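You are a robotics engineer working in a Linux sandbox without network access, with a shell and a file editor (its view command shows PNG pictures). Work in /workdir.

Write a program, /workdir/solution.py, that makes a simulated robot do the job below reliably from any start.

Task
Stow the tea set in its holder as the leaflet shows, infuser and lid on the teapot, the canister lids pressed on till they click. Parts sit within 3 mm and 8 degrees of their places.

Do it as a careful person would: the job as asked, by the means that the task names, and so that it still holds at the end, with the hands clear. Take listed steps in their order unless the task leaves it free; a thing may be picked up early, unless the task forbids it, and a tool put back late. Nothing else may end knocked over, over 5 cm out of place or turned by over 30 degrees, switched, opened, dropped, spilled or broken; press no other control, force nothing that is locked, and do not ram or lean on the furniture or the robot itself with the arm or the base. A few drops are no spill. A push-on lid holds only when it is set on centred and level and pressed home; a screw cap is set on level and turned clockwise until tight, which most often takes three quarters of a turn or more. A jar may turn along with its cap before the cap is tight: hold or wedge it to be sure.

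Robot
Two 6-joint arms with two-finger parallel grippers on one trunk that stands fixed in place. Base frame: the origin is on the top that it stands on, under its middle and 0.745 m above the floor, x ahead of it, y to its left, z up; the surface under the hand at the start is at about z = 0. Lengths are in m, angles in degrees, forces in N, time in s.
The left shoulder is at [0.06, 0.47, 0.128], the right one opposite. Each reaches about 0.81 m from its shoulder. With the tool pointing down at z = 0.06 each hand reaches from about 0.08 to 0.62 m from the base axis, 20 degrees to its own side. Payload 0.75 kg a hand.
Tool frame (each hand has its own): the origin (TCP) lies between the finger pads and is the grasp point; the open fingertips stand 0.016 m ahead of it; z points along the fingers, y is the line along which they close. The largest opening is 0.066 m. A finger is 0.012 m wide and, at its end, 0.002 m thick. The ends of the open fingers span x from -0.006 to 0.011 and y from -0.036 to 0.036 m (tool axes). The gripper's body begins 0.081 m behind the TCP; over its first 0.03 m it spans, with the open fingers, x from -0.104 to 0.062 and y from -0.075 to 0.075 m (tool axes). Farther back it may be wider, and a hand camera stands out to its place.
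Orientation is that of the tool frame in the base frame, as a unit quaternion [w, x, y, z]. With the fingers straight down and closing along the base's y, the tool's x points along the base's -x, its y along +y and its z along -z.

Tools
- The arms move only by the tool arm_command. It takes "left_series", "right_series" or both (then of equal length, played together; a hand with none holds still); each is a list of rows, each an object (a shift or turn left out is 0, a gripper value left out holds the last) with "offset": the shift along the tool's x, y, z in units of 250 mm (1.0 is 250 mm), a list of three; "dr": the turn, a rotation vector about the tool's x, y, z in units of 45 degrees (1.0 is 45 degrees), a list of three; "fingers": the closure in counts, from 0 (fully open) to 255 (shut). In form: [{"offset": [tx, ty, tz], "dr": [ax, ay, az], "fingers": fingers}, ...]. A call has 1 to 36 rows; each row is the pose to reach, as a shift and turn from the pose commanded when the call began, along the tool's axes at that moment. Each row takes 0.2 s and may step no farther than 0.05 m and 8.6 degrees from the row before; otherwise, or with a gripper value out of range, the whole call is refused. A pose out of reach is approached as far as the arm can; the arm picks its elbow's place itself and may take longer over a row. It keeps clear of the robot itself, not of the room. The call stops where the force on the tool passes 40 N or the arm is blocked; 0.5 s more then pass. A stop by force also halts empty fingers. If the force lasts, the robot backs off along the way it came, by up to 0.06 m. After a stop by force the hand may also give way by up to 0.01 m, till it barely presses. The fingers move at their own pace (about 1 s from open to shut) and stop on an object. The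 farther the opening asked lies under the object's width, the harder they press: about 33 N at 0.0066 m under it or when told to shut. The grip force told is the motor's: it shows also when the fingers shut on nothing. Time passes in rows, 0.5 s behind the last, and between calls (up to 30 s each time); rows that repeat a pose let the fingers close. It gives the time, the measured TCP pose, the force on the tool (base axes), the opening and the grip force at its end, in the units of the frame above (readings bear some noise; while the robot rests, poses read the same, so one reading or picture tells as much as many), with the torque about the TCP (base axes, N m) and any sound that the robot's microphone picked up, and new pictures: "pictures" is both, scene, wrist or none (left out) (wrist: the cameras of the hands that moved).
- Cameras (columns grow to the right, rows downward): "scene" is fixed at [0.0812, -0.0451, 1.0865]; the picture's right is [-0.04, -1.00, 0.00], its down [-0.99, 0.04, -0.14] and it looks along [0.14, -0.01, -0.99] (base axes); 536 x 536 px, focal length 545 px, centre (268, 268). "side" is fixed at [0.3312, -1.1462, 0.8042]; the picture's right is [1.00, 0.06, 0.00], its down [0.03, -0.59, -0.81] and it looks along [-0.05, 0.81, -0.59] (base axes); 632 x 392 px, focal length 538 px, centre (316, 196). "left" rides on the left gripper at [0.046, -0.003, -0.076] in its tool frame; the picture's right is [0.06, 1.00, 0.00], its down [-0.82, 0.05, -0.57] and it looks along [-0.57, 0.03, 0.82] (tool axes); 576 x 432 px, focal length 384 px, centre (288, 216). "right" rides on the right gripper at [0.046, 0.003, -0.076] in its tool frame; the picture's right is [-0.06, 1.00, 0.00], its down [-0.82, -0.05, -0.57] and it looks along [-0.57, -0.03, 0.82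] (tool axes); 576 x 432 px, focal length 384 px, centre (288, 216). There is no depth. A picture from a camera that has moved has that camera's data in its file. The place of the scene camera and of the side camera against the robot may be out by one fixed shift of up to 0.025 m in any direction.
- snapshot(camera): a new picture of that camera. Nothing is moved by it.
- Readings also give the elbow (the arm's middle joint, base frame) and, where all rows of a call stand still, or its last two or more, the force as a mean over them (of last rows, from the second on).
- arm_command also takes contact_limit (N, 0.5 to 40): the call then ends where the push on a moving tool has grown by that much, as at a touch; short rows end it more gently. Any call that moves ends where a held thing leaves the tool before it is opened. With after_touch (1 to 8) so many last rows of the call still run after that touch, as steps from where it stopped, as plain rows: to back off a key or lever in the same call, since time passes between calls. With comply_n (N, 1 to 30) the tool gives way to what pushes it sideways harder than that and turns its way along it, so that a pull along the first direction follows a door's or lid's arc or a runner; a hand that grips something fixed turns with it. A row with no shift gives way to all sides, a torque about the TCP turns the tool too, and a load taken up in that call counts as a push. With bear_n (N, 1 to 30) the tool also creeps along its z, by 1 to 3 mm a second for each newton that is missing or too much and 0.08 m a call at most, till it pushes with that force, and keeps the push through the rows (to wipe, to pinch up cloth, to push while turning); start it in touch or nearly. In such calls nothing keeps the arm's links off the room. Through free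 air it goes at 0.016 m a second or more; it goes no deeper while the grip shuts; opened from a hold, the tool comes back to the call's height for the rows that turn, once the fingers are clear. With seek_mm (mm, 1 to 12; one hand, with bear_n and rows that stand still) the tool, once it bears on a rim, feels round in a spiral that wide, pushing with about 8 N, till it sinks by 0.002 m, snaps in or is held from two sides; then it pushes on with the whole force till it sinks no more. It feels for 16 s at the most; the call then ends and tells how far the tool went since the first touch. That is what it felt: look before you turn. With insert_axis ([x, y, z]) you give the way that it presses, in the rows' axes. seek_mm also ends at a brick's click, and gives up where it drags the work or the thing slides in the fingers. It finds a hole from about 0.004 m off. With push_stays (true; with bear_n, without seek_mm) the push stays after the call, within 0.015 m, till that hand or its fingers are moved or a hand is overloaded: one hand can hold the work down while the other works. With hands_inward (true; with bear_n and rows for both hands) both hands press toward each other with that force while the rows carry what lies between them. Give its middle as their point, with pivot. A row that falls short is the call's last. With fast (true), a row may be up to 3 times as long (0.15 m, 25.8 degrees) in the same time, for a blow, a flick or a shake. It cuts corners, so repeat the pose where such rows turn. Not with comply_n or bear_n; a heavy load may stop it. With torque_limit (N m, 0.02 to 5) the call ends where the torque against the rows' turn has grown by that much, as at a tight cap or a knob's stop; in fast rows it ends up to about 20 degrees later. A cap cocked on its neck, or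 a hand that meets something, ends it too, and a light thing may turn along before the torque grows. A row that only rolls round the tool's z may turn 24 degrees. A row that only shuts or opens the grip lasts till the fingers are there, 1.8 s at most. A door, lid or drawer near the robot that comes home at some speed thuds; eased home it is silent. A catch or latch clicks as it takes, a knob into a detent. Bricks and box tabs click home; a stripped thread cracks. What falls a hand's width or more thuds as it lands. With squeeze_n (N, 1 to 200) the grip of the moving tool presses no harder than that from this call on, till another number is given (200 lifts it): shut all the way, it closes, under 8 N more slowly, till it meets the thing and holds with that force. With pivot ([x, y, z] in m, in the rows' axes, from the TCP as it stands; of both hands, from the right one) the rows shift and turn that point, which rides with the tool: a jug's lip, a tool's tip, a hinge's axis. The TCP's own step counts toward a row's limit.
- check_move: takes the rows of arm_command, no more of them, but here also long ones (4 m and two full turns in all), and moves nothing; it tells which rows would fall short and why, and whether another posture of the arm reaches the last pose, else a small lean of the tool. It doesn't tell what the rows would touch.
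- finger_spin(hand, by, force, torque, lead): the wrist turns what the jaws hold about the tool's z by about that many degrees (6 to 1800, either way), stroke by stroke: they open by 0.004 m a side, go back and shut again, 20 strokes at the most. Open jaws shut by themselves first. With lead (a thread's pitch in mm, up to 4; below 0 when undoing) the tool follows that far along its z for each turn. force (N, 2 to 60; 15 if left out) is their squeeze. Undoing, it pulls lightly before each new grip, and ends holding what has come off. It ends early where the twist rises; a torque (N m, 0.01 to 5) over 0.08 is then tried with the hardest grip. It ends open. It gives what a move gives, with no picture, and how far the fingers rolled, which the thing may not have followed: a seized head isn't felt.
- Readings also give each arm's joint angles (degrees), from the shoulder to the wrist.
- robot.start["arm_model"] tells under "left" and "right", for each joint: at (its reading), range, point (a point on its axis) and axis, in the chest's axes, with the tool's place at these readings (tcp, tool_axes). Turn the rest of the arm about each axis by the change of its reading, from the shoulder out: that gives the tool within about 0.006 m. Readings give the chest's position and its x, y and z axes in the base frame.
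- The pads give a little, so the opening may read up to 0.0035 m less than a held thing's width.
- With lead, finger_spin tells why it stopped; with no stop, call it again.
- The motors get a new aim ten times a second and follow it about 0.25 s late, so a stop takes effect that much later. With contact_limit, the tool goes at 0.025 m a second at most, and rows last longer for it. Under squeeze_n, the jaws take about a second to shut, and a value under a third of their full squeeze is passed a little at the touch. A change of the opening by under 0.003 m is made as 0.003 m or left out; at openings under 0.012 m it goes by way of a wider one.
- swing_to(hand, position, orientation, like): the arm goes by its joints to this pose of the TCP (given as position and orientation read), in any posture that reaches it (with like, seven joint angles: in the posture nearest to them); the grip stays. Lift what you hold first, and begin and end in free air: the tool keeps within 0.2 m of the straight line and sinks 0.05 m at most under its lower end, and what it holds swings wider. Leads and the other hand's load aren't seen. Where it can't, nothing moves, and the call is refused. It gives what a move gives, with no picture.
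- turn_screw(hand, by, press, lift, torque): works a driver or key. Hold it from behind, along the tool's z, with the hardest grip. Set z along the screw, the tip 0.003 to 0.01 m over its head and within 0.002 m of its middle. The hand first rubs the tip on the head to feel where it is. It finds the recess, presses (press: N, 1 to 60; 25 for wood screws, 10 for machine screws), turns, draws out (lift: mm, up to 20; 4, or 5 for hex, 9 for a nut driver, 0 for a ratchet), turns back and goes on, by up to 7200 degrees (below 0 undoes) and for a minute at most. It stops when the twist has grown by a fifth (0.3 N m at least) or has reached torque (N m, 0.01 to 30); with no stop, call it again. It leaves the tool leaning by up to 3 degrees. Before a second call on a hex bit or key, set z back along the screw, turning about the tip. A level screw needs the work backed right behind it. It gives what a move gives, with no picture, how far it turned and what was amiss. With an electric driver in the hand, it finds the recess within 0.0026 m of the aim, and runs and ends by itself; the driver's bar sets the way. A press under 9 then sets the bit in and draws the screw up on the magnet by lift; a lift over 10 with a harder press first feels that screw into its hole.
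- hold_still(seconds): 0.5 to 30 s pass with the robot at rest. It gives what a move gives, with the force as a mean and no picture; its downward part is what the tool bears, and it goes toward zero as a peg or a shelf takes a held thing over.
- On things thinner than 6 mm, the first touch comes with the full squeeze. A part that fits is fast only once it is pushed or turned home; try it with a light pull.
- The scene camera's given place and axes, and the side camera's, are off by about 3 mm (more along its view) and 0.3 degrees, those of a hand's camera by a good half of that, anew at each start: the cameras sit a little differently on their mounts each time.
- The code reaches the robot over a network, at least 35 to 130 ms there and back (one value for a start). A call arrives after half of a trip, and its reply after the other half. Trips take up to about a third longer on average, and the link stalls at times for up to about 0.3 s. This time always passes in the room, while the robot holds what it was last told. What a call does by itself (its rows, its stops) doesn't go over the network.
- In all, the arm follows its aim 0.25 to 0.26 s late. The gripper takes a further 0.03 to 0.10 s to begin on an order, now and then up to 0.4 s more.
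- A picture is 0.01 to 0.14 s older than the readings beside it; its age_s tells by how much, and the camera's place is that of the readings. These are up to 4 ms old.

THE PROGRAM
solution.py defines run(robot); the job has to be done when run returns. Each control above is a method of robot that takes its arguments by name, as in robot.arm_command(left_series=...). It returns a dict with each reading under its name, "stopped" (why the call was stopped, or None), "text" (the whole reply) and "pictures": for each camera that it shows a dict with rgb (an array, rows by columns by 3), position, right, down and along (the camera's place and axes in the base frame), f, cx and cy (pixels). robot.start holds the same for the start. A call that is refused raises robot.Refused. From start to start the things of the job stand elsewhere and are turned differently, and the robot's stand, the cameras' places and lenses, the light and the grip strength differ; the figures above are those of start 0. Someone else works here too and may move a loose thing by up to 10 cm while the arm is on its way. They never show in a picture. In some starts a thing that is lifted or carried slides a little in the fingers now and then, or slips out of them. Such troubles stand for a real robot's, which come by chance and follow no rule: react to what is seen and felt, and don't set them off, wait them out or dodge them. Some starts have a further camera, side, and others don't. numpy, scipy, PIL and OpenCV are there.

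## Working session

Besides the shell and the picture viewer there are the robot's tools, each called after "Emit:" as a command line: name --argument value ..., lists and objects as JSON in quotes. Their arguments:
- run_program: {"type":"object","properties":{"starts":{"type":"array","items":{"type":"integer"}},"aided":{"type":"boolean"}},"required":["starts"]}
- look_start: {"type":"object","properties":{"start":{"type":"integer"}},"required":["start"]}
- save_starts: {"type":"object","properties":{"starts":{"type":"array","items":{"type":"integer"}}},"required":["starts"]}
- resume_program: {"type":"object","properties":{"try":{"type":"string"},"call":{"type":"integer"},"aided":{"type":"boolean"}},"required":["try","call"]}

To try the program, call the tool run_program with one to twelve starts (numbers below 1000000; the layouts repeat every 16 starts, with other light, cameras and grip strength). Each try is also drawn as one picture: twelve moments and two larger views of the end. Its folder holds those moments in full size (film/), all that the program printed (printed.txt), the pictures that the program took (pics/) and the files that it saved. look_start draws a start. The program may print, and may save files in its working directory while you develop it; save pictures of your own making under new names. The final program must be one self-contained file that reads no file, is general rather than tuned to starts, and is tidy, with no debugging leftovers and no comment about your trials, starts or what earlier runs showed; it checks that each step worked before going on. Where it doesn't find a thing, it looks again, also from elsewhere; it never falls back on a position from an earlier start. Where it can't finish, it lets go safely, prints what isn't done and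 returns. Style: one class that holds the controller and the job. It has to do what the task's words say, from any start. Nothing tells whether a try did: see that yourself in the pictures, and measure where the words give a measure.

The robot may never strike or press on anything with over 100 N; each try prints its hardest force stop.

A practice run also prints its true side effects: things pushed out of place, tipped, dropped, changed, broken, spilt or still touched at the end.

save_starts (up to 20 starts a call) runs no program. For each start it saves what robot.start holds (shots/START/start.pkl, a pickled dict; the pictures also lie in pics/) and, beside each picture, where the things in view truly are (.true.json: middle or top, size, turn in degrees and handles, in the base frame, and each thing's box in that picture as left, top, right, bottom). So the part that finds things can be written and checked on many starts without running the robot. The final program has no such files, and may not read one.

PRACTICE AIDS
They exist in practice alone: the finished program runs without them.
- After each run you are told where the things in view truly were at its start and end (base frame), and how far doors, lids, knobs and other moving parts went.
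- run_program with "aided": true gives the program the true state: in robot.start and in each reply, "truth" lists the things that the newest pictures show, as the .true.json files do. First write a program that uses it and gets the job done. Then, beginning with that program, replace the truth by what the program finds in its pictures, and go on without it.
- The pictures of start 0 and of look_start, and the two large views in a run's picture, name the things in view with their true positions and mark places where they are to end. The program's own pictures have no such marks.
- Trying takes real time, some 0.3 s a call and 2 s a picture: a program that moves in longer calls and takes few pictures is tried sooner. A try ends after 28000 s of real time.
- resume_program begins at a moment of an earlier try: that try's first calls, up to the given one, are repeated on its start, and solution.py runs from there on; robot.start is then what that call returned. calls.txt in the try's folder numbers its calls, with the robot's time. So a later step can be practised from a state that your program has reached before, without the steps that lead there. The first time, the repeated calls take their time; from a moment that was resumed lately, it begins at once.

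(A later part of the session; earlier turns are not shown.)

```bash
cd /workdir; cat src/e_room.py src/g_class.py
```

```text
# ------------------------------------------------------------------------------------ the room

BACK_WALL, NEAREST_LEFT_WALL = 0.685, 0.58
PAD = np.array([0.003, 0, 0.010])
FULL_OPENING = 0.066
FINGER_EDGES = np.vstack([np.linspace(tip, root, 9) for tip, root in (
    ((8.3, 0, 16), (16, 7, -60)), ((-1.6, 0, 16), (-29, 8, -60)),
    ((8.3, 3.4, 16), (23, 35, -60)), ((-1.6, 3.4, 16), (-29, 30, -60)))] + [[(26, 42, -46), (26, 20, -46), (-15, 42, -46)]])
GRIPPER_BODY = MM * np.array(
    [(x, y, z) for z in (-81, -111) for x in (-40, -13, 13, 40) for y in range(-75, 76, 25)]
    + [(x, y, z) for z in (-81, -111) for x in (-104, -82, -60, 65) for y in (-28, 0, 28)]
    + [(64, y, -64) for y in (-22, 0, 22)]
    + [(45 * x, 45 * y, z) for z in (-150, -200) for x, y in ((1, 0), (-1, 0), (0, 1), (0, -1))], float)
# Posts are upright cylinders: x, y, radius, top. These are the camera mast and the feet of the arms.
ROBOT_POSTS = np.array([(0, 0, 0.058, 0.085), (-0.005, 0, 0.04, 0.9)] + [
    (x, y, radius, top) for y in (0.47, -0.47)
    for x, radius, top in ((0.06, 0.112, 0.015), (0.06, 0.078, 0.11), (0.06, 0.066, 0.18), (-0.08, 0.075, 0.085))])


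def posts_of(thing):
    kind, pose = KINDS[thing.kind], thing.pose
    radius, height = kind.shape.radius, kind.shape.height
    if tilt_of(pose) < 15 * DEG:
        posts = np.vstack([(0, radius, height), kind.posts])
        tops = carried(pose, posts[:, :1] * (1, 0, 0) + posts[:, 2:] * UP)
        return np.c_[tops[:, :2], posts[:, 1], tops[:, 2]]
    points = carried(pose, kind.shape.hull)
    return np.c_[points[:, :2], np.full(len(points), 4 * MM), np.full(len(points), points[:, 2].max())]


def clearance(room, points):
    """Each point's distance from the holder, the leaflet, the posts and the walls."""
    def outside(*gaps):
        gaps = np.array(gaps)
        return np.where(gaps.max(0) > 0, norm(np.maximum(gaps, 0), axis=0), gaps.max(0))

    posts = outside(norm(points[:, None, :2] - room.posts[:, :2], axis=2) - room.posts[:, 2], points[:, 2:] - room.posts[:, 3])
    x, y, z = carried(inv(room.leaflet), points).T
    leaflet = outside(z * np.sin(LEAFLET_LEAN) - x * np.cos(LEAFLET_LEAN), abs(y) - room.leaflet_half, z - 0.285) - 8 * MM
    x, y, z = carried(inv(room.holder), points).T
    holder = outside(abs(x) - HOLDER_HALF[0], abs(y) - HOLDER_HALF[1], z - HOLDER_TOP)
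    return np.min([posts.min(1), leaflet, holder, BACK_WALL - points[:, 0], room.left_wall - points[:, 1]], 0)


def hand_clearance(room, hand, pose, joints, opening, load=None):
    """The least room left round the arm, its gripper and the points of a load (in tool axes).

    The fingertips may come close to the table and to the holder's top.
    """
    fingers = carried(pose, np.vstack(on_fingers(FINGER_EDGES, opening)))
    body = carried(pose, GRIPPER_BODY)
    upper_arm = about_z(joints[0]) @ about_y(joints[1] + ELBOW_BEND)[:, 2]
    elbow = SHOULDER[hand] + UPPER_ARM * upper_arm
    forearm = np.linspace(elbow, pose[:3, 3] - HAND_LENGTH * pose[:3, 2], 5)
    along = np.clip((body - SHOULDER[hand]) @ upper_arm, 0, UPPER_ARM)
    over_holder = np.all(abs(carried(inv(room.holder), fingers)[:, :2]) < HOLDER_HALF, 1)
    floor = HOLDER_TOP * over_holder
    above = fingers[:, 2] - floor
    fingers[:, 2] += over_holder * np.clip(0.015 - above, 0, 0.015) * (above > -MM)
    gaps = [clearance(room, np.vstack([fingers, body])).min() , above.min() + 0.012, body[:, 2].min() - 0.005,
            clearance(room, forearm).min() - 0.04, room.left_wall - elbow[1] - 0.065,
            norm(body - SHOULDER[hand] - np.outer(along, upper_arm), axis=1).min() - 0.04]
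    if load is not None:
        load = carried(pose, load)
        gaps += [clearance(room, load).min(), load[:, 2].min()]
    return min(gaps)


LEANS = (0, 10, -10, 18, -18, 25, -25, 32, -32)
HOVER = 0.018


def grip_on(kind, turn, lean):
    """The tool's pose in the thing's axes."""
    rotation = pointing_down(turn, lean)
    return frame(UP * (kind.tip + 0.006 * np.cos(lean) + 0.005 * abs(np.sin(lean))) - rotation @ PAD, rotation)


def look_at(kind, tool):
    """The pose behind a grip from which the camera has the whole thing in view."""
    length = np.ptp(kind.shape.hull[:, 0])
    return tool @ frame((max(0.4 * length - 0.015, 0), 0, kind.tip - kind.shape.height - 0.03 - 0.4 * length))


def wide(kind):
    return min(kind.width + 0.016, FULL_OPENING)


def loose(kind):
    return min(kind.width + 0.009, FULL_OPENING)


# ------------------------------------------------------------------------------ controller, job

class Setback(Exception):
    """A step did not go as planned; the job looks again and goes on."""


class TeaSetStower:
    """Drives the two arms and does the job."""

    def __init__(self, robot):
        self.robot = robot
        self.arms = {hand: Record(hand=hand, side=np.zeros(6), error=np.zeros(len(ERROR_SPREAD)), sights=[], rests=[],
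                                  friction=FRICTION, bias=np.zeros(6), offset=np.zeros(6), droop=np.ones(6), in_step=False,
                                  opening=FULL_OPENING, held=None, grip=None, parked=False) for hand in HANDS}
        self.things = []
        self.holder = standing(0.36, 0)
        self.leaflet, self.leaflet_half = standing(0.50, 0), 0.35
        self.left_wall = NEAREST_LEFT_WALL
        self.scene_error = np.eye(4)
        self.note(robot.start)
        for arm in self.arms.values():
            arm.aim = arm.read
            arm.mount = inv(arm.read) @ camera_pose(robot.start["pictures"][arm.hand])

    # ---------------------------------------------------------------------------------- moving

    def note(self, reply):
        for arm in self.arms.values():
            w, x, y, z = reply[f"{arm.hand}_orientation"]
            arm.read = frame(reply[f"{arm.hand}_position"], Rotation.from_quat([x, y, z, w]).as_matrix())
            arm.joints = inverse(arm.hand, arm.read)
            arm.width = reply[f"{arm.hand}_grip_width"]

    @staticmethod
    def tool(arm):
        return true_tool(arm.hand, arm.joints, arm.error)

    def get_in_step(self, arm):
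        """Makes the commanded pose known again, as it is not at the start or after a stop."""
        x, y, z, w = Rotation.from_matrix(arm.read[:3, :3]).as_quat()
        aim = arm.read
        try:
            reply = self.robot.swing_to(hand=arm.hand, position=aim[:3, 3].tolist(), orientation=[w, x, y, z])
        except self.robot.Refused:
            return
        self.note(reply)
        arm.aim, arm.in_step = (arm.read, False) if reply["stopped"] else (aim, True)

    def play(self, arm, aims, opening=None, **options):
        """Commands the poses one after the other, in as many rows and calls as that takes."""
        poses = [arm.aim]
        for aim in aims:
            last = poses[-1]
            count = int(max(norm(aim[:3, 3] - last[:3, 3]) / 0.049, norm(vector_of(last[:3, :3].T @ aim[:3, :3])) / (8.5 * DEG))) + 1
            poses += [between(last, aim, (n + 1) / count) for n in range(count)]
        fingers = {}
        if opening is not None:
            arm.opening = opening
            fingers = {"fingers": int(np.clip(round(255 * (1 - opening / FULL_OPENING)), 0, 255))}
        for first in range(1, len(poses), 36):
            steps = [inv(arm.aim) @ pose for pose in poses[first:first + 36]]
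            rows = [{"offset": (step[:3, 3] / 0.25).tolist(), "dr": (vector_of(step[:3, :3]) / (45 * DEG)).tolist(), **fingers}
                    for step in steps]
            reply = self.robot.arm_command(**{f"{arm.hand}_series": rows}, **options)
            self.note(reply)
            arm.aim = poses[first:first + 36][-1]
            if reply["stopped"] or "out of reach" in reply["text"]:
                arm.aim, arm.in_step = arm.read, False
                raise Setback(f"the {arm.hand} arm was stopped: {reply['stopped'] or 'out of reach'}")
        return reply

    def drive(self, arm, path, afresh=False, opening=None):
        """Leads the joints along a path. Each aim runs ahead by the joint's friction and makes up for its sag.

        A short move goes on from the present aim, so that a joint that need not move stays as it is.
        """
        def lead(joints):
            return arm.side * arm.friction - arm.droop * sag(arm.hand, joints)

        shown = inverse(arm.hand, arm.aim) - arm.joints - lead(arm.joints)
        arm.offset = -arm.bias if afresh else arm.offset + TRUST * (shown - arm.offset)
        aims, last = [], arm.joints
        for joints in path:
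            step = np.where(abs(joints - last) > 0.02 * DEG, joints - last, 0)
            arm.side, last = np.clip(arm.side + BRISKNESS * step / arm.friction, -1, 1), last + step
            aims.append(forward(arm.hand, joints + lead(joints) + arm.offset))
        moved = (abs(path[-1] - arm.joints) > 1.5 * DEG) & (abs(arm.side) == 1)
        arm.parked = False
        self.play(arm, aims + aims[-1:], opening)
        if afresh and arm.in_step and not arm.held:
            self.learn_friction(arm, moved)

    @staticmethod
    def learn_friction(arm, moved):
        """Fits each joint's friction, sag and bias to where it has come to rest so far."""
        arm.rests.append(np.c_[arm.joints - inverse(arm.hand, arm.aim), -arm.side * FRICTION, sag(arm.hand, arm.joints),
                               np.full(6, 0.1 * DEG)] * moved[:, None] / (0.15 * DEG))
        usual, weight = np.array([1, 1, 0]), np.diag([1 / 0.3 ** 2, 1 / 0.3 ** 2, 1])
        friction, arm.droop, bias = np.transpose([
            np.linalg.solve(rest[:, 1:].T @ rest[:, 1:] + weight, rest[:, 1:].T @ rest[:, 0] + weight @ usual)
            for rest in np.swapaxes(arm.rests, 0, 1)])
        arm.friction, arm.bias = friction * FRICTION, bias * 0.1 * DEG

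    def glide(self, arm, *poses, stride=0.02, opening=None):
        """A short move in straight lines."""
        ways = [straight(a, b, stride) for a, b in zip((self.tool(arm),) + poses, poses)]
        path = [true_joints(arm.hand, pose, arm.error) for way in ways for pose in way]
        if np.any(path < JOINT_RANGE[:, 0] - 5 * DEG) or np.any(path > JOINT_RANGE[:, 1] + 4 * DEG):
            raise Setback(f"the {arm.hand} arm cannot reach that far")
        self.drive(arm, path, opening=opening)

    def set_fingers(self, arm, opening):
        return self.play(arm, [arm.aim], opening)

    def room(self, *without):
        middle = np.r_[np.mean([arm.error[12:14] for arm in self.arms.values()], 0), 0, 0]
        posts = [posts_of(thing) for thing in self.things
                 if not any(thing is other for other in without + tuple(arm.held for arm in self.arms.values()))]
        return Record(posts=np.vstack([ROBOT_POSTS + middle] + posts), holder=self.holder, leaflet=self.leaflet,
                      leaflet_half=self.leaflet_half, left_wall=self.left_wall + middle[1])

    def travel(self, arm, goal, opening=None):
        """Takes the hand to a pose in free air by the lowest way that keeps clear of everything."""
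        for other in self.arms.values():
            if other is not arm and not other.parked and self.things:
                self.park(other)
        if not arm.in_step:
            self.get_in_step(arm)
        room, start = self.room(), self.tool(arm)
        load = carried(arm.grip, KINDS[arm.held.kind].shape.hull) if arm.held else None
        width = arm.width if opening is None else max(arm.width, opening)

        def room_at(pose):
            joints = true_joints(arm.hand, pose, arm.error)
            margin = np.minimum(joints - JOINT_RANGE[:, 0], JOINT_RANGE[:, 1] - joints).min()
            return -1 if margin < -4 * DEG else hand_clearance(room, arm.hand, pose, joints, width, load)

        wanted = min(0.014, room_at(start) - MM, room_at(goal) - MM)
        lowest = min(start[2, 3], goal[2, 3])
        best = Record(room=-1)
        for lift, pull in itertools.product((0, 0.02, 0.04, 0.07, 0.1, 0.14, 0.19), (0, 0.05, -0.05, 0.11)):
            up, over = (raised(pose, max(lowest + lift - pose[2, 3], 0)) for pose in (start, goal))
            across = swing(arm.hand, up, over, pull)
            poses = straight(start, up) * int(up[2, 3] > start[2, 3]) + across + straight(over, goal) * int(over[2, 3] > goal[2, 3])
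            least = np.inf
            for pose, previous in zip(poses, [start] + poses):
                for probe in (between(previous, pose, 0.5), pose):
                    spare = min(0.014 - wanted, 0.3 * min(apart(probe, start), apart(probe, goal)))
                    least = min(least, room_at(probe) - spare)
                if least <= best.room:
                    break
            if least > best.room:
                best = Record(room=least, poses=poses)
            if least >= wanted:
                break
        if best.room < max(min(wanted, 0) - 0.006, -0.03):
            raise Setback(f"the {arm.hand} arm finds no clear way")
        self.drive(arm, [true_joints(arm.hand, pose, arm.error) for pose in best.poses], afresh=True, opening=opening)

    def park(self, arm):
        inward = -np.sign(SHOULDER[arm.hand][1]) * 6 * DEG
        arm.parked = True
        try:
            self.travel(arm, frame(SHOULDER[arm.hand] + about_z(inward) @ (0.33, 0, 0.16), pointing_down(inward)))
        except Setback:
            arm.parked = False
            raise
        arm.parked = True

    # ---------------------------------------------------------------------------------- looking

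    def look(self, arm):
        """A picture of the hand's camera, with the fingers masked."""
        picture = self.robot.snapshot(camera=arm.hand)["pictures"][arm.hand]
        view = make_view(picture, arm.mount @ frame(rotation=rotation_of(arm.error[18:])))
        view.pose[:3, 3] = arm.mount[:3, 3]
        view.tool = self.tool(arm)
        view.pose = view.tool @ view.pose
        for part in (FINGER_BLADE, FINGER_BASE):
            for points in on_fingers(part, arm.width):
                hide(view, carried(view.tool, points), 4)
        return view

    def hide_things(self, view, *spared):
        for thing in self.things:
            if not any(thing is other for other in spared):
                points = carried(thing.pose, KINDS[thing.kind].shape.hull)
                if np.all((points - view.pose[:3, 3]) @ view.pose[:3, 2] > 0.01):
                    hide(view, points, 5)

    def see_holder(self, view, spread, reach=5):
        """The holder as it appears from here, or None. The things' own outlines are left out."""
        masked = Record(**{**vars(view), "hidden": view.hidden.copy()})
        self.hide_things(masked)
        filled = [thing.place for thing in self.things if thing.place]
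        fit = fit_edges(masked, holder_shape(filled), self.holder, spread, view.tool[:3, 3], reach=reach)
        view.strength = masked.strength
        return fit if fit.support > 0.6 and fit.seen >= 20 else None

    def find_mount(self, arm, picture):
        """Places the camera against the fingers that it sees."""
        view = make_view(picture, arm.mount)
        fit = fit_edges(view, fingers_shape(arm.width), np.eye(4), (3, 3, 3, 0.2, 0.2, 0.2), arm.mount[:3, 3], reach=5)
        if fit.support > 0.6:
            arm.mount = inv(fit.pose) @ arm.mount
        return fit.support > 0.6

    def calibrate(self, arm):
        """Looks at the holder from several sides and fits the arm's errors to what it sees."""
        def misfit(error):
            rows = [error / ERROR_SPREAD]
            for joints, camera in arm.sights:
                tool, seen = true_tool(arm.hand, joints, error), camera @ inv(arm.mount @ frame(rotation=rotation_of(error[18:])))
                rows += [(tool - seen)[:3, 3] / (0.6 * MM), vector_of(tool[:3, :3] @ seen[:3, :3].T) / (0.12 * DEG)]
            return np.concatenate(rows)

        side = np.sign(SHOULDER[arm.hand][1])
        stands = [(-0.05, 0.07, 0.19, 0, 5), (-0.03, 0.03, 0.15, 45, 15), (-0.06, 0.08, 0.15, -50, -8), (0, -0.02, 0.15, 0, 25),
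                  (0.02, 0.09, 0.16, 25, -12), (-0.05, 0.02, 0.14, -35, 18), (-0.04, 0.09, 0.17, 70, 0), (0, 0.05, 0.2, -15, 10),
                  (-0.02, 0.1, 0.22, 0, 0), (-0.07, 0.05, 0.2, 20, 10)]
        for x, y, z, turn, lean in stands:
            target = carried(self.holder, (x, side * y, HOLDER_TOP))
            heading = np.arctan2(*(target - SHOULDER[arm.hand])[1::-1]) + side * turn * DEG
            sight = pointing_down(heading, (lean + 22) * DEG)[:, 2]
            goal = frame(rotation=pointing_down(heading, lean * DEG))
            goal[:3, 3] = target - sight * (z + 0.07 - HOLDER_TOP) / -sight[2] - goal[:3, :3] @ arm.mount[:3, 3]
            joints = true_joints(arm.hand, goal, arm.error)
            if not in_range(joints) or hand_clearance(self.room(), arm.hand, goal, joints, FULL_OPENING) < 0.012:
                continue
            self.travel(arm, goal)
            view = self.look(arm)
            spread = (14, 14, 6, 2.5, 2.5, 3) if not arm.sights else (6, 6, 4, 1.5, 1.5, 1.5)
            fit = self.see_holder(view, spread, reach=20)
            if fit and fit.seen > 110 and fit.support > 0.7:
                arm.sights.append((arm.joints, self.holder @ inv(fit.pose) @ view.pose))
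                arm.error = least_squares(misfit, arm.error, x_scale=ERROR_SPREAD).x
            if len(arm.sights) >= 7:
                break
        if len(arm.sights) < 3:
            raise Setback(f"the {arm.hand} hand's camera does not make out the holder")
```

```bash
cd /workdir; cat src/h_handling.py; cat dev/devcls.py dev/x_show.py dev/build.py
```

```text
    # --------------------------------------------------------------------------------- planning

    def effort(self, arm, room, poses, opening):
        """How awkward the worst of the poses is for the arm; infinite where it cannot take one."""
        postures = [true_joints(arm.hand, pose, arm.error) for pose in poses]
        if not all(map(in_range, postures)):
            return np.inf
        gap = min(hand_clearance(room, arm.hand, pose, joints, opening) for pose, joints in zip(poses, postures))
        _, _, elbow, forearm, pitch, roll = postures[0] / DEG
        return (np.inf if gap < 1.5 * MM else (max(0.014 - gap, 0) / 0.004) ** 2 + (roll / 100) ** 2 + (forearm / 50) ** 2
                + (max(55 - elbow, 0) / 18) ** 2 + (max(40 - pitch, 0) / 12) ** 2)

    def plan(self, thing, goal, depth, hands=HANDS, start=None, support=()):
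        """The easiest grip with which one hand takes the thing from where it is (or `start`) to the goal."""
        kind, room = KINDS[thing.kind], self.room(thing, *support)
        start = thing.pose if start is None else start
        best = Record(effort=np.inf)
        for lean, hand in itertools.product(LEANS, hands):
            arm, effort = self.arms[hand], (lean / 14) ** 2
            if effort >= best.effort:
                continue
            grips = [grip_on(kind, turn * DEG, lean * DEG) for turn in kind.turns or range(0, 360, 15)]
            taking = np.array([self.effort(arm, room, [start @ grip, look_at(kind, start @ grip)], wide(kind)) for grip in grips])
            if effort + taking.min() >= best.effort:
                continue
            leaving = np.array([self.effort(arm, room, [goal @ grip, raised(goal @ grip, depth + HOVER), look_at(kind, goal @ grip)],
                                            loose(kind)) for grip in grips])
            first, last = (np.argmin(taking + leaving),) * 2 if kind.turns else (taking.argmin(), leaving.argmin())
            effort += taking[first] + leaving[last]
            if effort < best.effort:
                best = Record(effort=effort, arm=arm, grip=grips[first], spin=grips[last] @ inv(grips[first]))
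        return best

    # --------------------------------------------------------------------------------- handling

    def see_thing(self, view, thing, guess, spread, pivot=None):
        """The thing's pose as it appears from here, or None."""
        kind = KINDS[thing.kind]
        spread = spread if kind.turns else (*spread[:5], 0)
        fit = fit_edges(view, kind.shape, guess, spread, pivot, reach=5)
        self.trace("thing", view, kind.shape, fit, guess)
        return fit if fit.support > 0.22 and fit.seen >= 25 else None

    def pick(self, arm, thing, grip):
        """Looks at the thing from close by, grips it and lifts it."""
        kind = KINDS[thing.kind]
        self.travel(arm, look_at(kind, thing.pose @ grip), FULL_OPENING)
        fit = self.see_thing(self.look(arm), thing, thing.pose, (7, 7, 2.5, 0.4, 0.4, 5))
        if not fit:
            raise Setback(f"the {thing.kind} is not where it was")
        thing.pose = fit.pose
        above = frame((0, 0, kind.tip - kind.shape.height - 0.012))
        self.glide(arm, thing.pose @ grip @ above, opening=wide(kind))
        fit = self.see_thing(self.look(arm), thing, thing.pose, (2, 2, 1, 0.4, 0.4, 1))
        if not fit:
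            raise Setback(f"the {thing.kind} is no longer under the hand")
        thing.pose = fit.pose
        self.steer(arm, PAD, carried(thing.pose @ grip @ above, PAD), MM)
        self.glide(arm, thing.pose @ grip, stride=0.012)
        self.set_fingers(arm, 0)
        self.trace("gripped", arm, thing, grip)
        if abs(arm.width - kind.width) > 0.006:
            self.set_fingers(arm, wide(kind))
            self.glide(arm, look_at(kind, self.tool(arm)))
            raise Setback(f"the fingers missed the {thing.kind}")
        arm.held, arm.grip, thing.place = thing, inv(self.tool(arm)) @ thing.pose, None
        arm.grip[1, 3] -= carried(arm.grip, (0, 0, kind.tip))[1]
        self.glide(arm, raised(self.tool(arm), 0.025))

    def steer(self, arm, point, target, tolerance):
        """Rolls the forearm till a point of the tool is abreast of the target; the waist is too coarse for that."""
        roll = np.eye(6)[3]
        for _ in range(7):
            across = about_z(arm.joints[0])[:, 1]
            here, beside = (carried(true_tool(arm.hand, arm.joints + turn * roll, arm.error), point) for turn in (0, DEG))
            miss = (target - here) @ across
            self.trace("steer", np.r_[about_z(-arm.joints[0]) @ (here - target), 0, 0, 0])
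            if abs(miss) < tolerance:
                return
            if abs(miss) > 3.5 * MM:
                self.glide(arm, frame(miss * across) @ self.tool(arm))
            else:
                self.drive(arm, [arm.joints + 0.7 * DEG * roll * miss / ((beside - here) @ across)])

    def lower(self, arm, point, target):
        """Takes a point of the tool to the target within the arm's upright plane, so that it stays abreast."""
        tool, across = self.tool(arm), about_z(arm.joints[0])[:, 1]
        shift = target - carried(tool, point)
        self.glide(arm, frame(shift - across * (shift @ across)) @ tool, stride=0.006)

    def see_held(self, arm, view):
        """Measures how the thing sits in the fingers."""
        thing = arm.held
        fit = self.see_thing(view, thing, view.tool @ arm.grip, (2, 2, 2, 3, 3, 2), carried(view.tool, PAD))
        if not fit:
            raise Setback(f"the {thing.kind} does not sit in the fingers as it did")
        thing.pose, arm.grip = fit.pose, inv(view.tool) @ fit.pose

    def seat_of(self, name):
        spot = PLACES[name]
        return (self.thing_at(spot.on).pose if spot.on else self.holder) @ spot.pose

    def thing_at(self, name):
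        return next((thing for thing in self.things if thing.place == name), None)

    def insert(self, arm, name, spin):
        """Lines the held thing up over its place and lowers it in. Gives the seat as this arm sees it."""
        depth, seat = PLACES[name].depth, self.seat_of(name) @ spin
        self.travel(arm, raised(seat, depth + HOVER) @ inv(arm.grip))
        for attempt in range(4):
            for close in (False, True):
                view = self.look(arm)
                self.see_held(arm, view)
                fit = self.see_holder(view, (2.5, 2.5, 1.5, 0.25, 0.25, 0.4))
                self.trace("holder", view, fit, name)
                if not fit:
                    raise Setback("the holder is not where it was")
                here = fit.pose @ inv(self.holder) @ seat
                if not close:
                    self.glide(arm, raised(here, depth + 0.006) @ inv(arm.grip), stride=0.008)
            foot = arm.grip[:3, 3]
            self.steer(arm, foot, here[:3, 3], 0.35 * MM)
            for level in (max(depth - 0.007, -0.001), -0.006):
                self.lower(arm, foot, here[:3, 3] + level * UP)
                gap = (inv(here) @ self.tool(arm) @ arm.grip)[2, 3]
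                self.trace("lowered", arm, here, level)
                if level > 0 and gap > level + 0.004:
                    break
            else:
                return here
            self.glide(arm, raised(self.tool(arm), depth + HOVER - gap))
        raise Setback(f"the {arm.held.kind} does not go into its place")

    def release(self, arm):
        thing, kind = arm.held, KINDS[arm.held.kind]
        thing.pose, arm.held = self.tool(arm) @ arm.grip, None
        self.set_fingers(arm, loose(kind))
        tool = self.tool(arm)
        self.glide(arm, tool @ frame((0, 0, kind.tip - kind.shape.height - 0.008)), stride=0.012)
        self.glide(arm, look_at(kind, tool), opening=FULL_OPENING)

    def trace(self, *what):
        pass

import pickle, time, traceback, os
from PIL import Image
np.set_printoptions(linewidth=200, suppress=True, precision=2)
def say(*a):
    with open('dbg.txt', 'a') as f: print(*a, file=f)
def d6(T, point=(0,0,0)): return np.r_[(carried(T, point) - point) * 1e3, vector_of(T[:3, :3]) / DEG].round(2)
class Spy:
    def __init__(s, robot): s.r = robot; s.start = robot.start; s.Refused = robot.Refused; s.log = [('start', {}, robot.start)]; s.truth = robot.start.get('truth'); s.t = 0; s.n = 0
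    def __getattr__(s, name):
        def call(**kw):
            r = getattr(s.r, name)(**kw); s.n += 1; s.t = r.get('time', s.t)
            s.log.append((name, kw, {k: v for k, v in r.items() if k != 'pictures'}))
            if r.get('truth') is not None: s.truth = r['truth']
            s.last = r
            extra = [l for l in r['text'].split('\n') if not l.startswith(('time', 'left_', 'right_', 'chest', 'left joints allow', 'right joints allow', 'stops so far')) and l.strip()]
            if name != 'snapshot' and extra: say('   #', s.n, name, ' | '.join(extra)[:400])
            return r
        return call
def draw(view,shape,pose,im=None,col=(255,0,0)):
    if im is None:
        im=np.clip((view.rgb/255.)**0.7*290,0,255).astype(np.uint8).copy(); im[(view.hidden>0)&(np.indices(view.hidden.shape).sum(0)%7==0)]=(120,0,120)
    px,n,_=outline_in(view,shape,pose,pose[:3,3]); s=in_sight(view,px)
    for p,ok in zip(px,s):
        if ok: cv2.circle(im,tuple(np.round((p-0.5)*16).astype(int)),14,col,-1,cv2.LINE_AA,4)
    return im
NAMES = {'clay teapot': 'teapot', 'tea infuser': 'infuser', 'tea pitcher': 'pitcher', 'black tea canister': 'black canister', 'gold tea canister': 'gold canister', 'pair of tea tongs': 'tongs'}
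class Dev(TeaSetStower):
    def __init__(s, robot):
        s.views = {}; super().__init__(Spy(robot)); os.makedirs('dv', exist_ok=True)
    def look(s, arm):
        v = super().look(arm); v.n = s.robot.n; v.hand = arm.hand; v.width = arm.width; v.raw = s.robot.last['pictures'][arm.hand]['rgb']; v.im = None
        s.views[v.n] = dict(pose=v.pose, tool=v.tool, width=v.width, rgb=v.raw, hand=arm.hand, held=arm.held and arm.held.kind, grip=arm.grip, holder=s.holder, truth=s.robot.truth, things=[(t.kind,t.pose,t.place) for t in s.things])
        return v
    def keep(s, v): Image.fromarray(v.im).save(f'dv/{v.n:04d}.jpg', quality=88)
    def trace(s, what, *a):
        pre = f'{s.robot.n:4d} {s.robot.t:6.1f}'
        if what == 'thing':
            v, shape, fit, guess = a; v.im = draw(v, shape, fit.pose, v.im); s.keep(v)
            say(pre, 'thing sup %.2f n %d' % (fit.support, fit.seen), d6(inv(guess) @ fit.pose), 'tilt %.1f' % (tilt_of(fit.pose) / DEG))
        elif what == 'holder':
            v, fit, name = a
            if fit:
                m = Record(**{**vars(v), 'hidden': v.hidden.copy()}); s.hide_things(m)
                v.im = draw(m, holder_shape([t.place for t in s.things if t.place]), fit.pose, v.im, (0, 255, 0)); s.keep(v)
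                say(pre, 'holder sup %.2f n %d' % (fit.support, fit.seen), d6(inv(s.holder) @ fit.pose, carried(inv(s.holder), s.seat_of(name)[:3, 3])), 'doubt', fit.doubt[:3] * 1e3)
            else: say(pre, 'holder None')
        elif what == 'steer': say(pre, 'steer', np.r_[a[0][:3] * 1e3, a[0][3:] / DEG])
        elif what == 'gripped':
            arm, thing, grip = a; say(pre, 'gripped', thing.kind, 'w %.1f' % (arm.width * 1e3), d6(inv(thing.pose @ grip) @ s.tool(arm)))
        elif what == 'lowered':
            arm, here, level = a; say(pre, 'lowered to %.1f' % (level * 1e3), d6(inv(here) @ s.tool(arm) @ arm.grip), 'F', s.robot.last[arm.hand + '_force'], 'w %.1f' % (arm.width * 1e3))
        else: say(pre, what, *a)
    def from_truth(s):
        s.things = []
        for t in s.robot.truth:
            if 'holder' in t['name']: s.holder = standing(*t['centre'][:2], 0, (t['yaw'] + 90) * DEG); continue
            k = NAMES.get(t['name'], t['name']); pose = standing(*t['centre'][:2], 0, t['yaw'] * DEG if KINDS[k].turns else 0)
            s.things.append(Record(kind=k, pose=pose, place=None))
        s.leaflet, s.leaflet_half = standing(0.51, s.holder[1, 3]), 0.25
        s.left_wall = max(NEAREST_LEFT_WALL, max(t.pose[1, 3] for t in s.things) + 0.135)
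    def save(s):
        pickle.dump(s.robot.log, open('log.pkl', 'wb')); pickle.dump(s.views, open('views.pkl', 'wb'))

GOLD, BLACK = (0.208, -0.263), (0.284, -0.314)
def here0(s, arm, name, plan): return raised(s.seat_of(name) @ plan.spin, PLACES[name].depth) @ inv(arm.grip)

def run(robot):
    s = Dev(robot)
    try:
        for arm in s.arms.values(): say('mount', s.find_mount(arm, robot.start['pictures'][arm.hand]))
        for arm in s.arms.values(): s.park(arm)
        s.robot.snapshot(camera='scene'); s.from_truth()
        s.things += [Record(kind='gold lid', pose=standing(*GOLD), place=None), Record(kind='black lid', pose=standing(*BLACK), place=None)]
        for arm in s.arms.values():
            s.calibrate(arm); say(arm.hand, len(arm.sights), arm.error[:12] / DEG, arm.error[12:15] * 1e3, arm.error[15:] / DEG, 'fr', arm.friction / DEG, arm.droop, arm.bias / DEG)
        todo = ['pitcher', 'gold canister', 'gold lid', 'aroma cup 0', 'tasting cup 0', 'tongs']; tries = 0
        while todo:
            name = todo.pop(0)
            if PLACES[name].on and not s.thing_at(PLACES[name].on): continue
            kind = PLACES[name].kind; say('=====', name)
            thing = max([t for t in s.things if t.kind == kind and not t.place], key=lambda t: t.pose[1, 3])
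            t0 = time.process_time()
            support = [s.thing_at(PLACES[name].on)] if PLACES[name].on else []
            plan = s.plan(thing, s.seat_of(name), PLACES[name].depth, support=support)
            say('plan', plan.effort, time.process_time() - t0)
            if not np.isfinite(plan.effort): continue
            arm = plan.arm; say(arm.hand, 'lean', np.arccos(-plan.grip[2, 2]) / DEG)
            try:
                s.pick(arm, thing, plan.grip)
                # show it to the other hand
                other = s.arms['left' if arm.hand == 'right' else 'right']; sg = 1 if arm.hand == 'left' else -1
                P = standing(0.26, sg * 0.13, 0.23, 0); P = P @ frame(rotation=about_z(-sg * 125 * DEG - heading_of(P @ inv(arm.grip))))
                s.travel(arm, P @ inv(arm.grip)); s.see_held(arm, s.look(arm)); arm.parked = True
                for el, lean in ((0.0, 45), (-14, 42)):
                    R = pointing_down(sg * 65 * DEG, lean * DEG); C = frame(rotation=R) @ other.mount
                    c = P[:3, 3] + [0, 0, 0.02] - 0.19 * pointing_down(sg * 65 * DEG, (90 + el) * DEG)[:, 2]
                    G = frame(c - C[:3, 3], R); say('show', true_joints(other.hand, G, other.error) / DEG)
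                    s.travel(other, G); v = s.look(other); s.views[v.n]['shown'] = (kind, s.tool(arm) @ arm.grip, s.tool(arm))
                s.park(other)
                here = s.insert(arm, name, plan.spin)
                s.release(arm); thing.place = name
                v = s.look(arm); fit = s.see_thing(v, thing, thing.pose, (2, 2, 3, 3, 3, 3)); h = s.see_holder(v, (2.5, 2.5, 1.5, 0.25, 0.25, 0.4)); s.trace('holder', v, h, name)
                thing.pose = s.holder @ inv(h.pose) @ (fit or thing).pose; thing.pose = standing(*thing.pose[:3, 3], yaw_of(thing.pose))
                say('seated', d6(inv(s.seat_of(name)) @ thing.pose), [t for t in s.robot.truth if norm(t['centre'][:2] - thing.pose[:2, 3]) < 0.02])
            except Setback as e:
                say('SETBACK', e)
                if 'left the tool' in str(e):
                    arm.held = None; s.get_in_step(arm); s.set_fingers(arm, FULL_OPENING); s.glide(arm, raised(s.tool(arm), 0.05)); s.park(arm); s.robot.snapshot(camera='scene')
                if arm.held: arm.held.place = name; s.glide(arm, here0(s, arm, name, plan), stride=0.006); s.release(arm); continue
                tries += 1
                if tries < 4: todo.insert(0, name)
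                t = min([t for t in s.robot.truth if NAMES.get(t['name'], t['name']) == kind], key=lambda t: norm(t['centre'][:2] - thing.pose[:2, 3]))
                thing.pose = standing(*t['centre'][:2], 0, t['yaw'] * DEG if KINDS[kind].turns else 0)
    except Exception: say(traceback.format_exc()); print(traceback.format_exc())
    finally: s.save()
import sys,glob
parts=[open(f).read() for f in sorted(glob.glob('/workdir/src/[a-y]_*.py'))]
extra=[open(f'/workdir/dev/{n}.py').read() for n in sys.argv[1:]]
open('/workdir/solution.py','w').write(''.join(parts)+('\n'.join(extra) if extra else open('/workdir/src/z_run.py').read()))
```

```bash
cd /workdir; cat dev/fitshape.py dev/core.py dev/data.py dev/geo.py dev/show.py; ls runs; ls shots/0 shots/0/pics
```

```text
from data import *
from scipy.spatial import cKDTree
import sys
def gather(kind,runs):
    """(view,pose guess,group,prior)"""
    out=[]
    for run in runs:
        V,_=load(run); ns=sorted(V)
        for n in ns:
            d=V[n]
            if 'shown' in d:
                if d['shown'][0]!=kind: continue
                v=view(run,n); P=d['shown'][1]; T=d['shown'][2]
                hd=V[max(m for m in ns if m<n and V[m]['held'])]
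                for pts in on_fingers(FINGER_BLADE,hd['width']): hide(v,carried(T,pts),2)
                out.append((v,P,(run,n),'side'))
            elif d['held']==kind: v=view(run,n); out.append((v,v.tool@d['grip'],(run,n),'held'))
            elif not d['held']:
                for k,P,pl in d['things']:
                    if k==kind and not pl:
                        v=view(run,n); px=project(v,carried(P,[[0,0,0.0],[0,0,KINDS[k].shape.height]]))
                        if in_sight(v,px,25).all() and norm(P[:3,3]-v.pose[:3,3])<0.30: out.append((v,standing(*P[:2,3],0,yaw_of(P)),(run,n),'table'))
    return out
def fit(make,x0,sig,data,shift=0,turns=False,reaches=(7,6,5,4,3,3,2,2,2)):
    x=np.array(x0,float); x0=x.copy(); sig=np.array(sig,float); m=len(x)
    prior={'side':(3,3,3,1.5,1.5,2),'held':(2,2,2,2,2,2),'table':(3,3,0.5,0.2,0.2,3)}
    P=[];G=[]
    sh=make(x)
    for v,p,g,t in data:
        p=p if t=='table' else p@frame((0,0,shift*MM))
        s=prior[t] if turns else prior[t][:5]+(0,)
        f=fit_edges(v,sh,p,s,reach=5); P.append(p); G.append(f)
    keep=[i for i,f in enumerate(G) if f.support>0.2 and f.seen>25]
    data=[data[i] for i in keep]; P=[P[i] for i in keep]
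    S=np.array([np.maximum(np.r_[np.array(prior[t][:3])*MM,np.array(prior[t][3:])*DEG*(1,1,turns)],1e-7) for *_,t in data])
    tw=np.array([np.r_[(inv(p)@G[i].pose)[:3,3],vector_of((inv(p)@G[i].pose)[:3,:3])] for i,p in zip(keep,P)])
    for reach in reaches:
        sh=make(x); alt=[make(x+0.02*np.eye(m)[j]) for j in range(m)]
        A=[];b=[];w=[];idx=[]
        for k,(v,_,g,t) in enumerate(data):
            vv=Record(**{**vars(v),'pose':inv(P[k])@v.pose}); T=twisted(np.eye(4),tw[k],np.zeros(3))
            px,n,ch=outline_in(vv,sh,T,tw[k][:3]); s=in_sight(vv,px); px,n,ch=px[s],n[s],ch[s]
            off,cl=nearest_edges(vv,px,n,reach,False)
            J=np.zeros((len(px),m+6*len(data)))
            for j in range(m):
                q,qn,_=outline_in(vv,alt[j],T,tw[k][:3]); dist,i=cKDTree(np.c_[q,qn]).query(np.c_[px,n]); dd=((q[i]-px)*n).sum(1)/0.02
                J[:,j]=np.where(abs(dd)<15,dd,0)*sig[j]
            J[:,m+6*k:m+6*k+6]=np.einsum('nk,nkj->nj',n,ch)*S[k]
            A.append(J);b.append(off);w.append(cl);idx+= [k]*len(px)
        A=np.vstack(A);b=np.concatenate(b);w=np.concatenate(w);idx=np.array(idx); st=np.zeros(A.shape[1]); cur=np.r_[(x-x0)/sig,(tw/S).ravel()]
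        for sc in (.6,.4,.3):
            W=w/(1+((b-A@st)/(sc*reach))**2)**2
            st=np.linalg.solve((A.T*W)@A*0.5+np.eye(len(st)),0.5*(A.T*W)@b-cur)
        x=x+st[:m]*sig; tw=tw+st[m:].reshape(-1,6)*S
    r=b-A@st
    print('x',np.round(x,2).tolist())
    for t in ('side','held','table'):
        ks=[k for k,d in enumerate(data) if d[3]==t]
        print(t,'support',np.array([np.mean((w*(abs(r)<1))[idx==k]) for k in ks]), 'dz',np.array([tw[k][2]*1e3 for k in ks]).round(1))
    sh=make(x); ims=[]; lab=[]
    order=[k for t,c in (('side',2),('held',2),('table',4)) for k in sorted([k for k,d in enumerate(data) if d[3]==t],key=lambda k:norm(P[k][:3,3]-data[k][0].pose[:3,3]))[:c]]
    for k in order:
        v=data[k][0]; p=P[k]@twisted(np.eye(4),tw[k],np.zeros(3)); ext=max(np.ptp(sh.hull,axis=0))*0.72*v.f/norm(carried(p,[0,0,sh.height/2])-v.pose[:3,3]); sc=190/ext
        ims.append(crop(v,p,draw(v,sh,p,scale=sc,gamma=0.55),sc,190,sh.height/2)); lab.append(data[k][2])
    return x,ims,lab
MODELS={
'teapot':(lambda x:turned_shape([(x[0],0),(x[1],x[2]),(x[3],x[4]),(x[5],x[6]),(x[7],45)],[(x[8],x[9])],tubes=[[(28,x[10],x[18]),(x[11],x[12],x[18]),(x[13],x[14],x[18]),(x[15],x[16],x[18]),(28,x[17],x[18])],[(-28,x[19],x[20]),(x[21],x[22],x[23]),(x[24],x[25],x[26])]]),
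   [20.3,27.8,7.5,30,21.5,27.6,35.7,19.2,17.5,45,32.7,46,38,52,25.8,43,12.5,10.5,3.1,25.4,5.7,-40,31,4.8,-48,43,3.3],[1]*10+[2]*17,-1.5,True,(14,9,15)),
'infuser':(lambda x:turned_shape([(x[0],0),(x[1],x[2]),(x[1],x[3]),(x[4],x[3]+0.01),(x[4],38)],[(x[4],38),(x[5],38),(x[6],x[7])]),[14,16.2,2.5,28,20.3,14.4,13.2,36.8],[1]*8,0,False,(14,9,15)),
'teapot lid':(lambda x:turned_shape([(x[0],0),(x[1],1.5),(x[1],x[2]),(x[3],x[2]+0.01),(x[3],x[4]),(x[5],x[6]),(x[7],x[8]),(x[7],x[9]),(x[10],26)],[(x[3],x[4])]),[10.8,12,6,20.4,8.3,5,14,6.5,17,24.5,4],[1]*11,-1,False,(14,15)),
'pitcher':(lambda x:turned_shape([(x[0],0),(x[1],x[2]),(x[3],x[4]),(x[5],x[6]),(x[7],60)],[(x[7],60),(x[8],60)],lip=((0,12,25,40,60,90),list(x[9:14])+[0],(x[14],x[15],0,0,0,0))),[18,24.5,6.4,24.7,26,21.8,48,23.1,20.3,1.5,0,-1,-1,-0.5,0,0],[1]*9+[1.5]*5+[0.5]*2,4,True,(15,14)),
'gold canister':(lambda x:turned_shape([(x[0],0),(x[1],1.2),(x[1],x[2]),(x[3],x[2]+0.01),(x[3],60)],[(x[3],60),(x[4],60),(x[1],x[2])]),[20.2,21.2,50,19.3,18.3],[1]*5,1,False,(15,)),
'gold lid':(lambda x:turned_shape([(x[0],0),(x[0],x[1]-1),(x[2],x[1])],[(x[2],x[1]),(x[0],0)]),[23,16,22.2],[1]*3,-7.5,False,(15,)),
'aroma cup':(lambda x:turned_shape([(x[0],0),(x[1],x[2]),(x[3],x[4]),(x[5],50)],[(x[5],50),(x[6],50)]),[12,15.6,5,16.4,30,16.4,13.2],[1]*7,-2,False,(15,)),
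'tasting cup':(lambda x:turned_shape([(x[0],0),(x[1],x[2]),(x[3],x[4]),(x[5],36)],[(x[5],36),(x[6],36)]),[15,22.7,8,24,22,24.4,21.3],[1]*7,-1,False,(15,)),
}
if __name__=='__main__':
    I=[];L=[]
    for k in sys.argv[1:]:
        make,x0,sig,shift,turns,runs=MODELS[k]; print('==',k)
        x,ims,lab=fit(make,x0,sig,gather(k,runs),shift,turns)
        pad=(-len(ims))%4; I+=ims+[ims[0]*0]*pad; L+=lab+['']*pad
    mont(I,4,'../v/a.png',1,L)
import glob
exec(compile("".join(open(f).read() for f in sorted(glob.glob("/workdir/src/[a-y]_*.py"))),"solution","exec"))
def draw(view,shape,pose,scale=2,im=None,col=(255,0,0),gamma=0.6):
    if im is None: im=cv2.resize(np.clip((view.rgb/255.)**gamma*280,0,255).astype(np.uint8),None,fx=scale,fy=scale,interpolation=cv2.INTER_CUBIC)
    px,n,_=outline_in(view,shape,pose,pose[:3,3]); s=in_sight(view,px)
    for p,ok in zip(px,s):
        if np.all(abs(p)<3000): cv2.circle(im,tuple(np.round((p*scale-0.5)*16).astype(int)),16,col if ok else (90,90,255),-1,cv2.LINE_AA,4)
    return im
def crop(view,pose,im,scale,half,h=0.02):
    c=project(view,carried(pose,[0,0,h]))*scale; x,y=int(c[0]),int(c[1]); P=cv2.copyMakeBorder(im,half,half,half,half,cv2.BORDER_CONSTANT)
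    x=np.clip(x,0,im.shape[1]);y=np.clip(y,0,im.shape[0]); return P[y:y+2*half,x:x+2*half]
from refine import *
from show import mont
import glob
_c={}
def load(run):
    if run not in _c:
        d=glob.glob(f'/workdir/runs/{run:03d}_*')[0] if isinstance(run,int) else run
        _c[run]=(pickle.load(open(d+'/views.pkl','rb')),pickle.load(open(d+'/log.pkl','rb'))[0][2])
    return _c[run]
def view(run,n,mask=True):
    V,st=load(run); d=V[n]; p=st['pictures'][d['hand']]
    v=make_view(dict(rgb=d['rgb'],f=p['f'],cx=p['cx'],cy=p['cy']),d['pose']); v.tool=d['tool']; v.d=d; v.width=d['width']
    if mask:
        for part in (FINGER_BLADE,FINGER_BASE):
            for pts in on_fingers(part,d['width']): hide(v,carried(v.tool,pts),4)
    return v
def rect(v,P,xr=(-36,36),zr=(-6,66),res=10,axis=None):
    eye=carried(inv(P),v.pose[:3,3]); d=unit(eye[:2]); side=np.array([-d[1],d[0],0]) if axis is None else np.array(axis,float)
    xs=np.arange(xr[0],xr[1],1/res)+0.5/res; zs=np.arange(zr[1],zr[0],-1/res)-0.5/res
    pts=(xs[None,:,None]*side+zs[:,None,None]*UP)*MM
    uv=project(v,carried(P,pts)); im=cv2.remap(v.rgb,(uv-0.5).astype(np.float32),None,cv2.INTER_CUBIC)
    lo,hi=np.percentile(im,[1,99.8]); im=np.clip((im-lo)/(hi-lo),0,1)**0.7*255; im=im.astype(np.uint8).copy()
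    for x in range(-100,101,5):
        for z in range(-10,71,5):
            p=(int((x-xr[0])*res),int((zr[1]-z)*res)); cv2.circle(im,p,2 if x%10==0 and z%10==0 else 1,(255,255,0) if x and z else (0,255,0),-1)
    return im
import numpy as np, cv2, json, pickle, glob
from scipy.spatial.transform import Rotation as Rot
def camRT(p):
    R=np.array([p['right'],p['down'],p['along']],float).T
    U,_,V=np.linalg.svd(R); return U@V, np.array(p['position'],float)
def proj(p,P,RT=None):
    R,t=RT if RT is not None else camRT(p)
    q=(np.asarray(P,float)-t)@R
    return np.stack([p['cx']+p['f']*q[...,0]/q[...,2],p['cy']+p['f']*q[...,1]/q[...,2]],-1)
def rectify(p,origin,yaw,z,ext=(0.15,0.2),res=0.0005,RT=None):
    # rows: -x , cols: -y
    xs=np.arange(ext[0],-ext[0],-res); ys=np.arange(ext[1],-ext[1],-res)
    Xg,Yg=np.meshgrid(xs,ys,indexing='ij'); c,s=np.cos(np.radians(yaw)),np.sin(np.radians(yaw))
    P=np.stack([origin[0]+c*Xg-s*Yg,origin[1]+s*Xg+c*Yg,0*Xg+z],-1)
    uv=proj(p,P,RT).astype(np.float32)-0.5
    return cv2.remap(p['rgb'],uv[...,0],uv[...,1],cv2.INTER_CUBIC)
def truth(s):
    T={}
    for f in glob.glob(f'/workdir/shots/{s}/pics/*.true.json'):
        for t in json.load(open(f))['things']: T[(t['name'],tuple(t['centre']))]=t
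    return list(T.values())
def start(s): return pickle.load(open(f'/workdir/shots/{s}/start.pkl','rb'))
import sys,pickle,numpy as np,cv2
from PIL import Image
def mont(ims,cols,path,scale=1,labels=None):
    ims=[cv2.resize(np.ascontiguousarray(i),None,fx=scale,fy=scale,interpolation=cv2.INTER_CUBIC if scale>1 else cv2.INTER_AREA) for i in ims]
    H=max(i.shape[0] for i in ims);W=max(i.shape[1] for i in ims)
    rows=(len(ims)+cols-1)//cols
    out=np.zeros((rows*H,cols*W,3),np.uint8)
    for k,i in enumerate(ims):
        if labels: cv2.putText(i,str(labels[k]),(5,20),0,0.6,(255,255,0),2)
        out[k//cols*H:k//cols*H+i.shape[0],k%cols*W:k%cols*W+i.shape[1]]=i
    Image.fromarray(out).save(path)
002_start0
003_start0
003_start5
003_start7
004_start13
005_start8
006_start13
007_start13
008_start13
009_start13
010_start13
011_start13
012_start13
013_start13
014_start13
015_start13
shots/0:
pics
start.pkl

shots/0/pics:
000_left.json
000_left.png
000_left.true.json
000_right.json
000_right.png
000_right.true.json
000_scene.json
000_scene.png
000_scene.true.json
000_side.json
000_side.png
000_side.true.json
```

```bash
cd /workdir/dev; time python fitshape.py infuser 'teapot lid' 'gold canister'
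```

```text
== infuser
x [14.03, 15.82, 3.52, 27.83, 20.37, 14.58, 13.34, 36.77]
side support [0.71 0.51 0.7  0.48] dz [-0.4 -0.1 -0.6 -0.4]
held support [0.86 0.84 0.82 0.86 0.86 0.87 0.85 0.83 0.85 0.85 0.87 0.83] dz [-0.9 -0.5 -0.5 -1.  -0.7 -0.7 -0.6 -0.4 -0.5 -0.4 -0.8 -0.6]
table support [0.76 0.8  0.74 0.79] dz [ 0.2 -0.   0.2  0.2]
== teapot lid
x [10.56, 12.22, 7.0, 20.68, 7.26, 5.1, 14.46, 6.56, 16.42, 24.19, 3.99]
side support [0.74 0.64] dz [-0.2  0.3]
held support [0.78 0.73 0.85] dz [-1.2 -0.3 -0.3]
table support [0.82 0.7 ] dz [0.1 0.1]
== gold canister
x [20.11, 21.42, 49.99, 17.84, 17.84]
side support [0.85 0.78] dz [0.7 0.4]
held support [0.9  0.87] dz [-0.4 -0.2]
table support [0.91 0.89] dz [-0.1  0. ]
real	0m6.580s
user	0m9.417s
sys	0m0.682s
```

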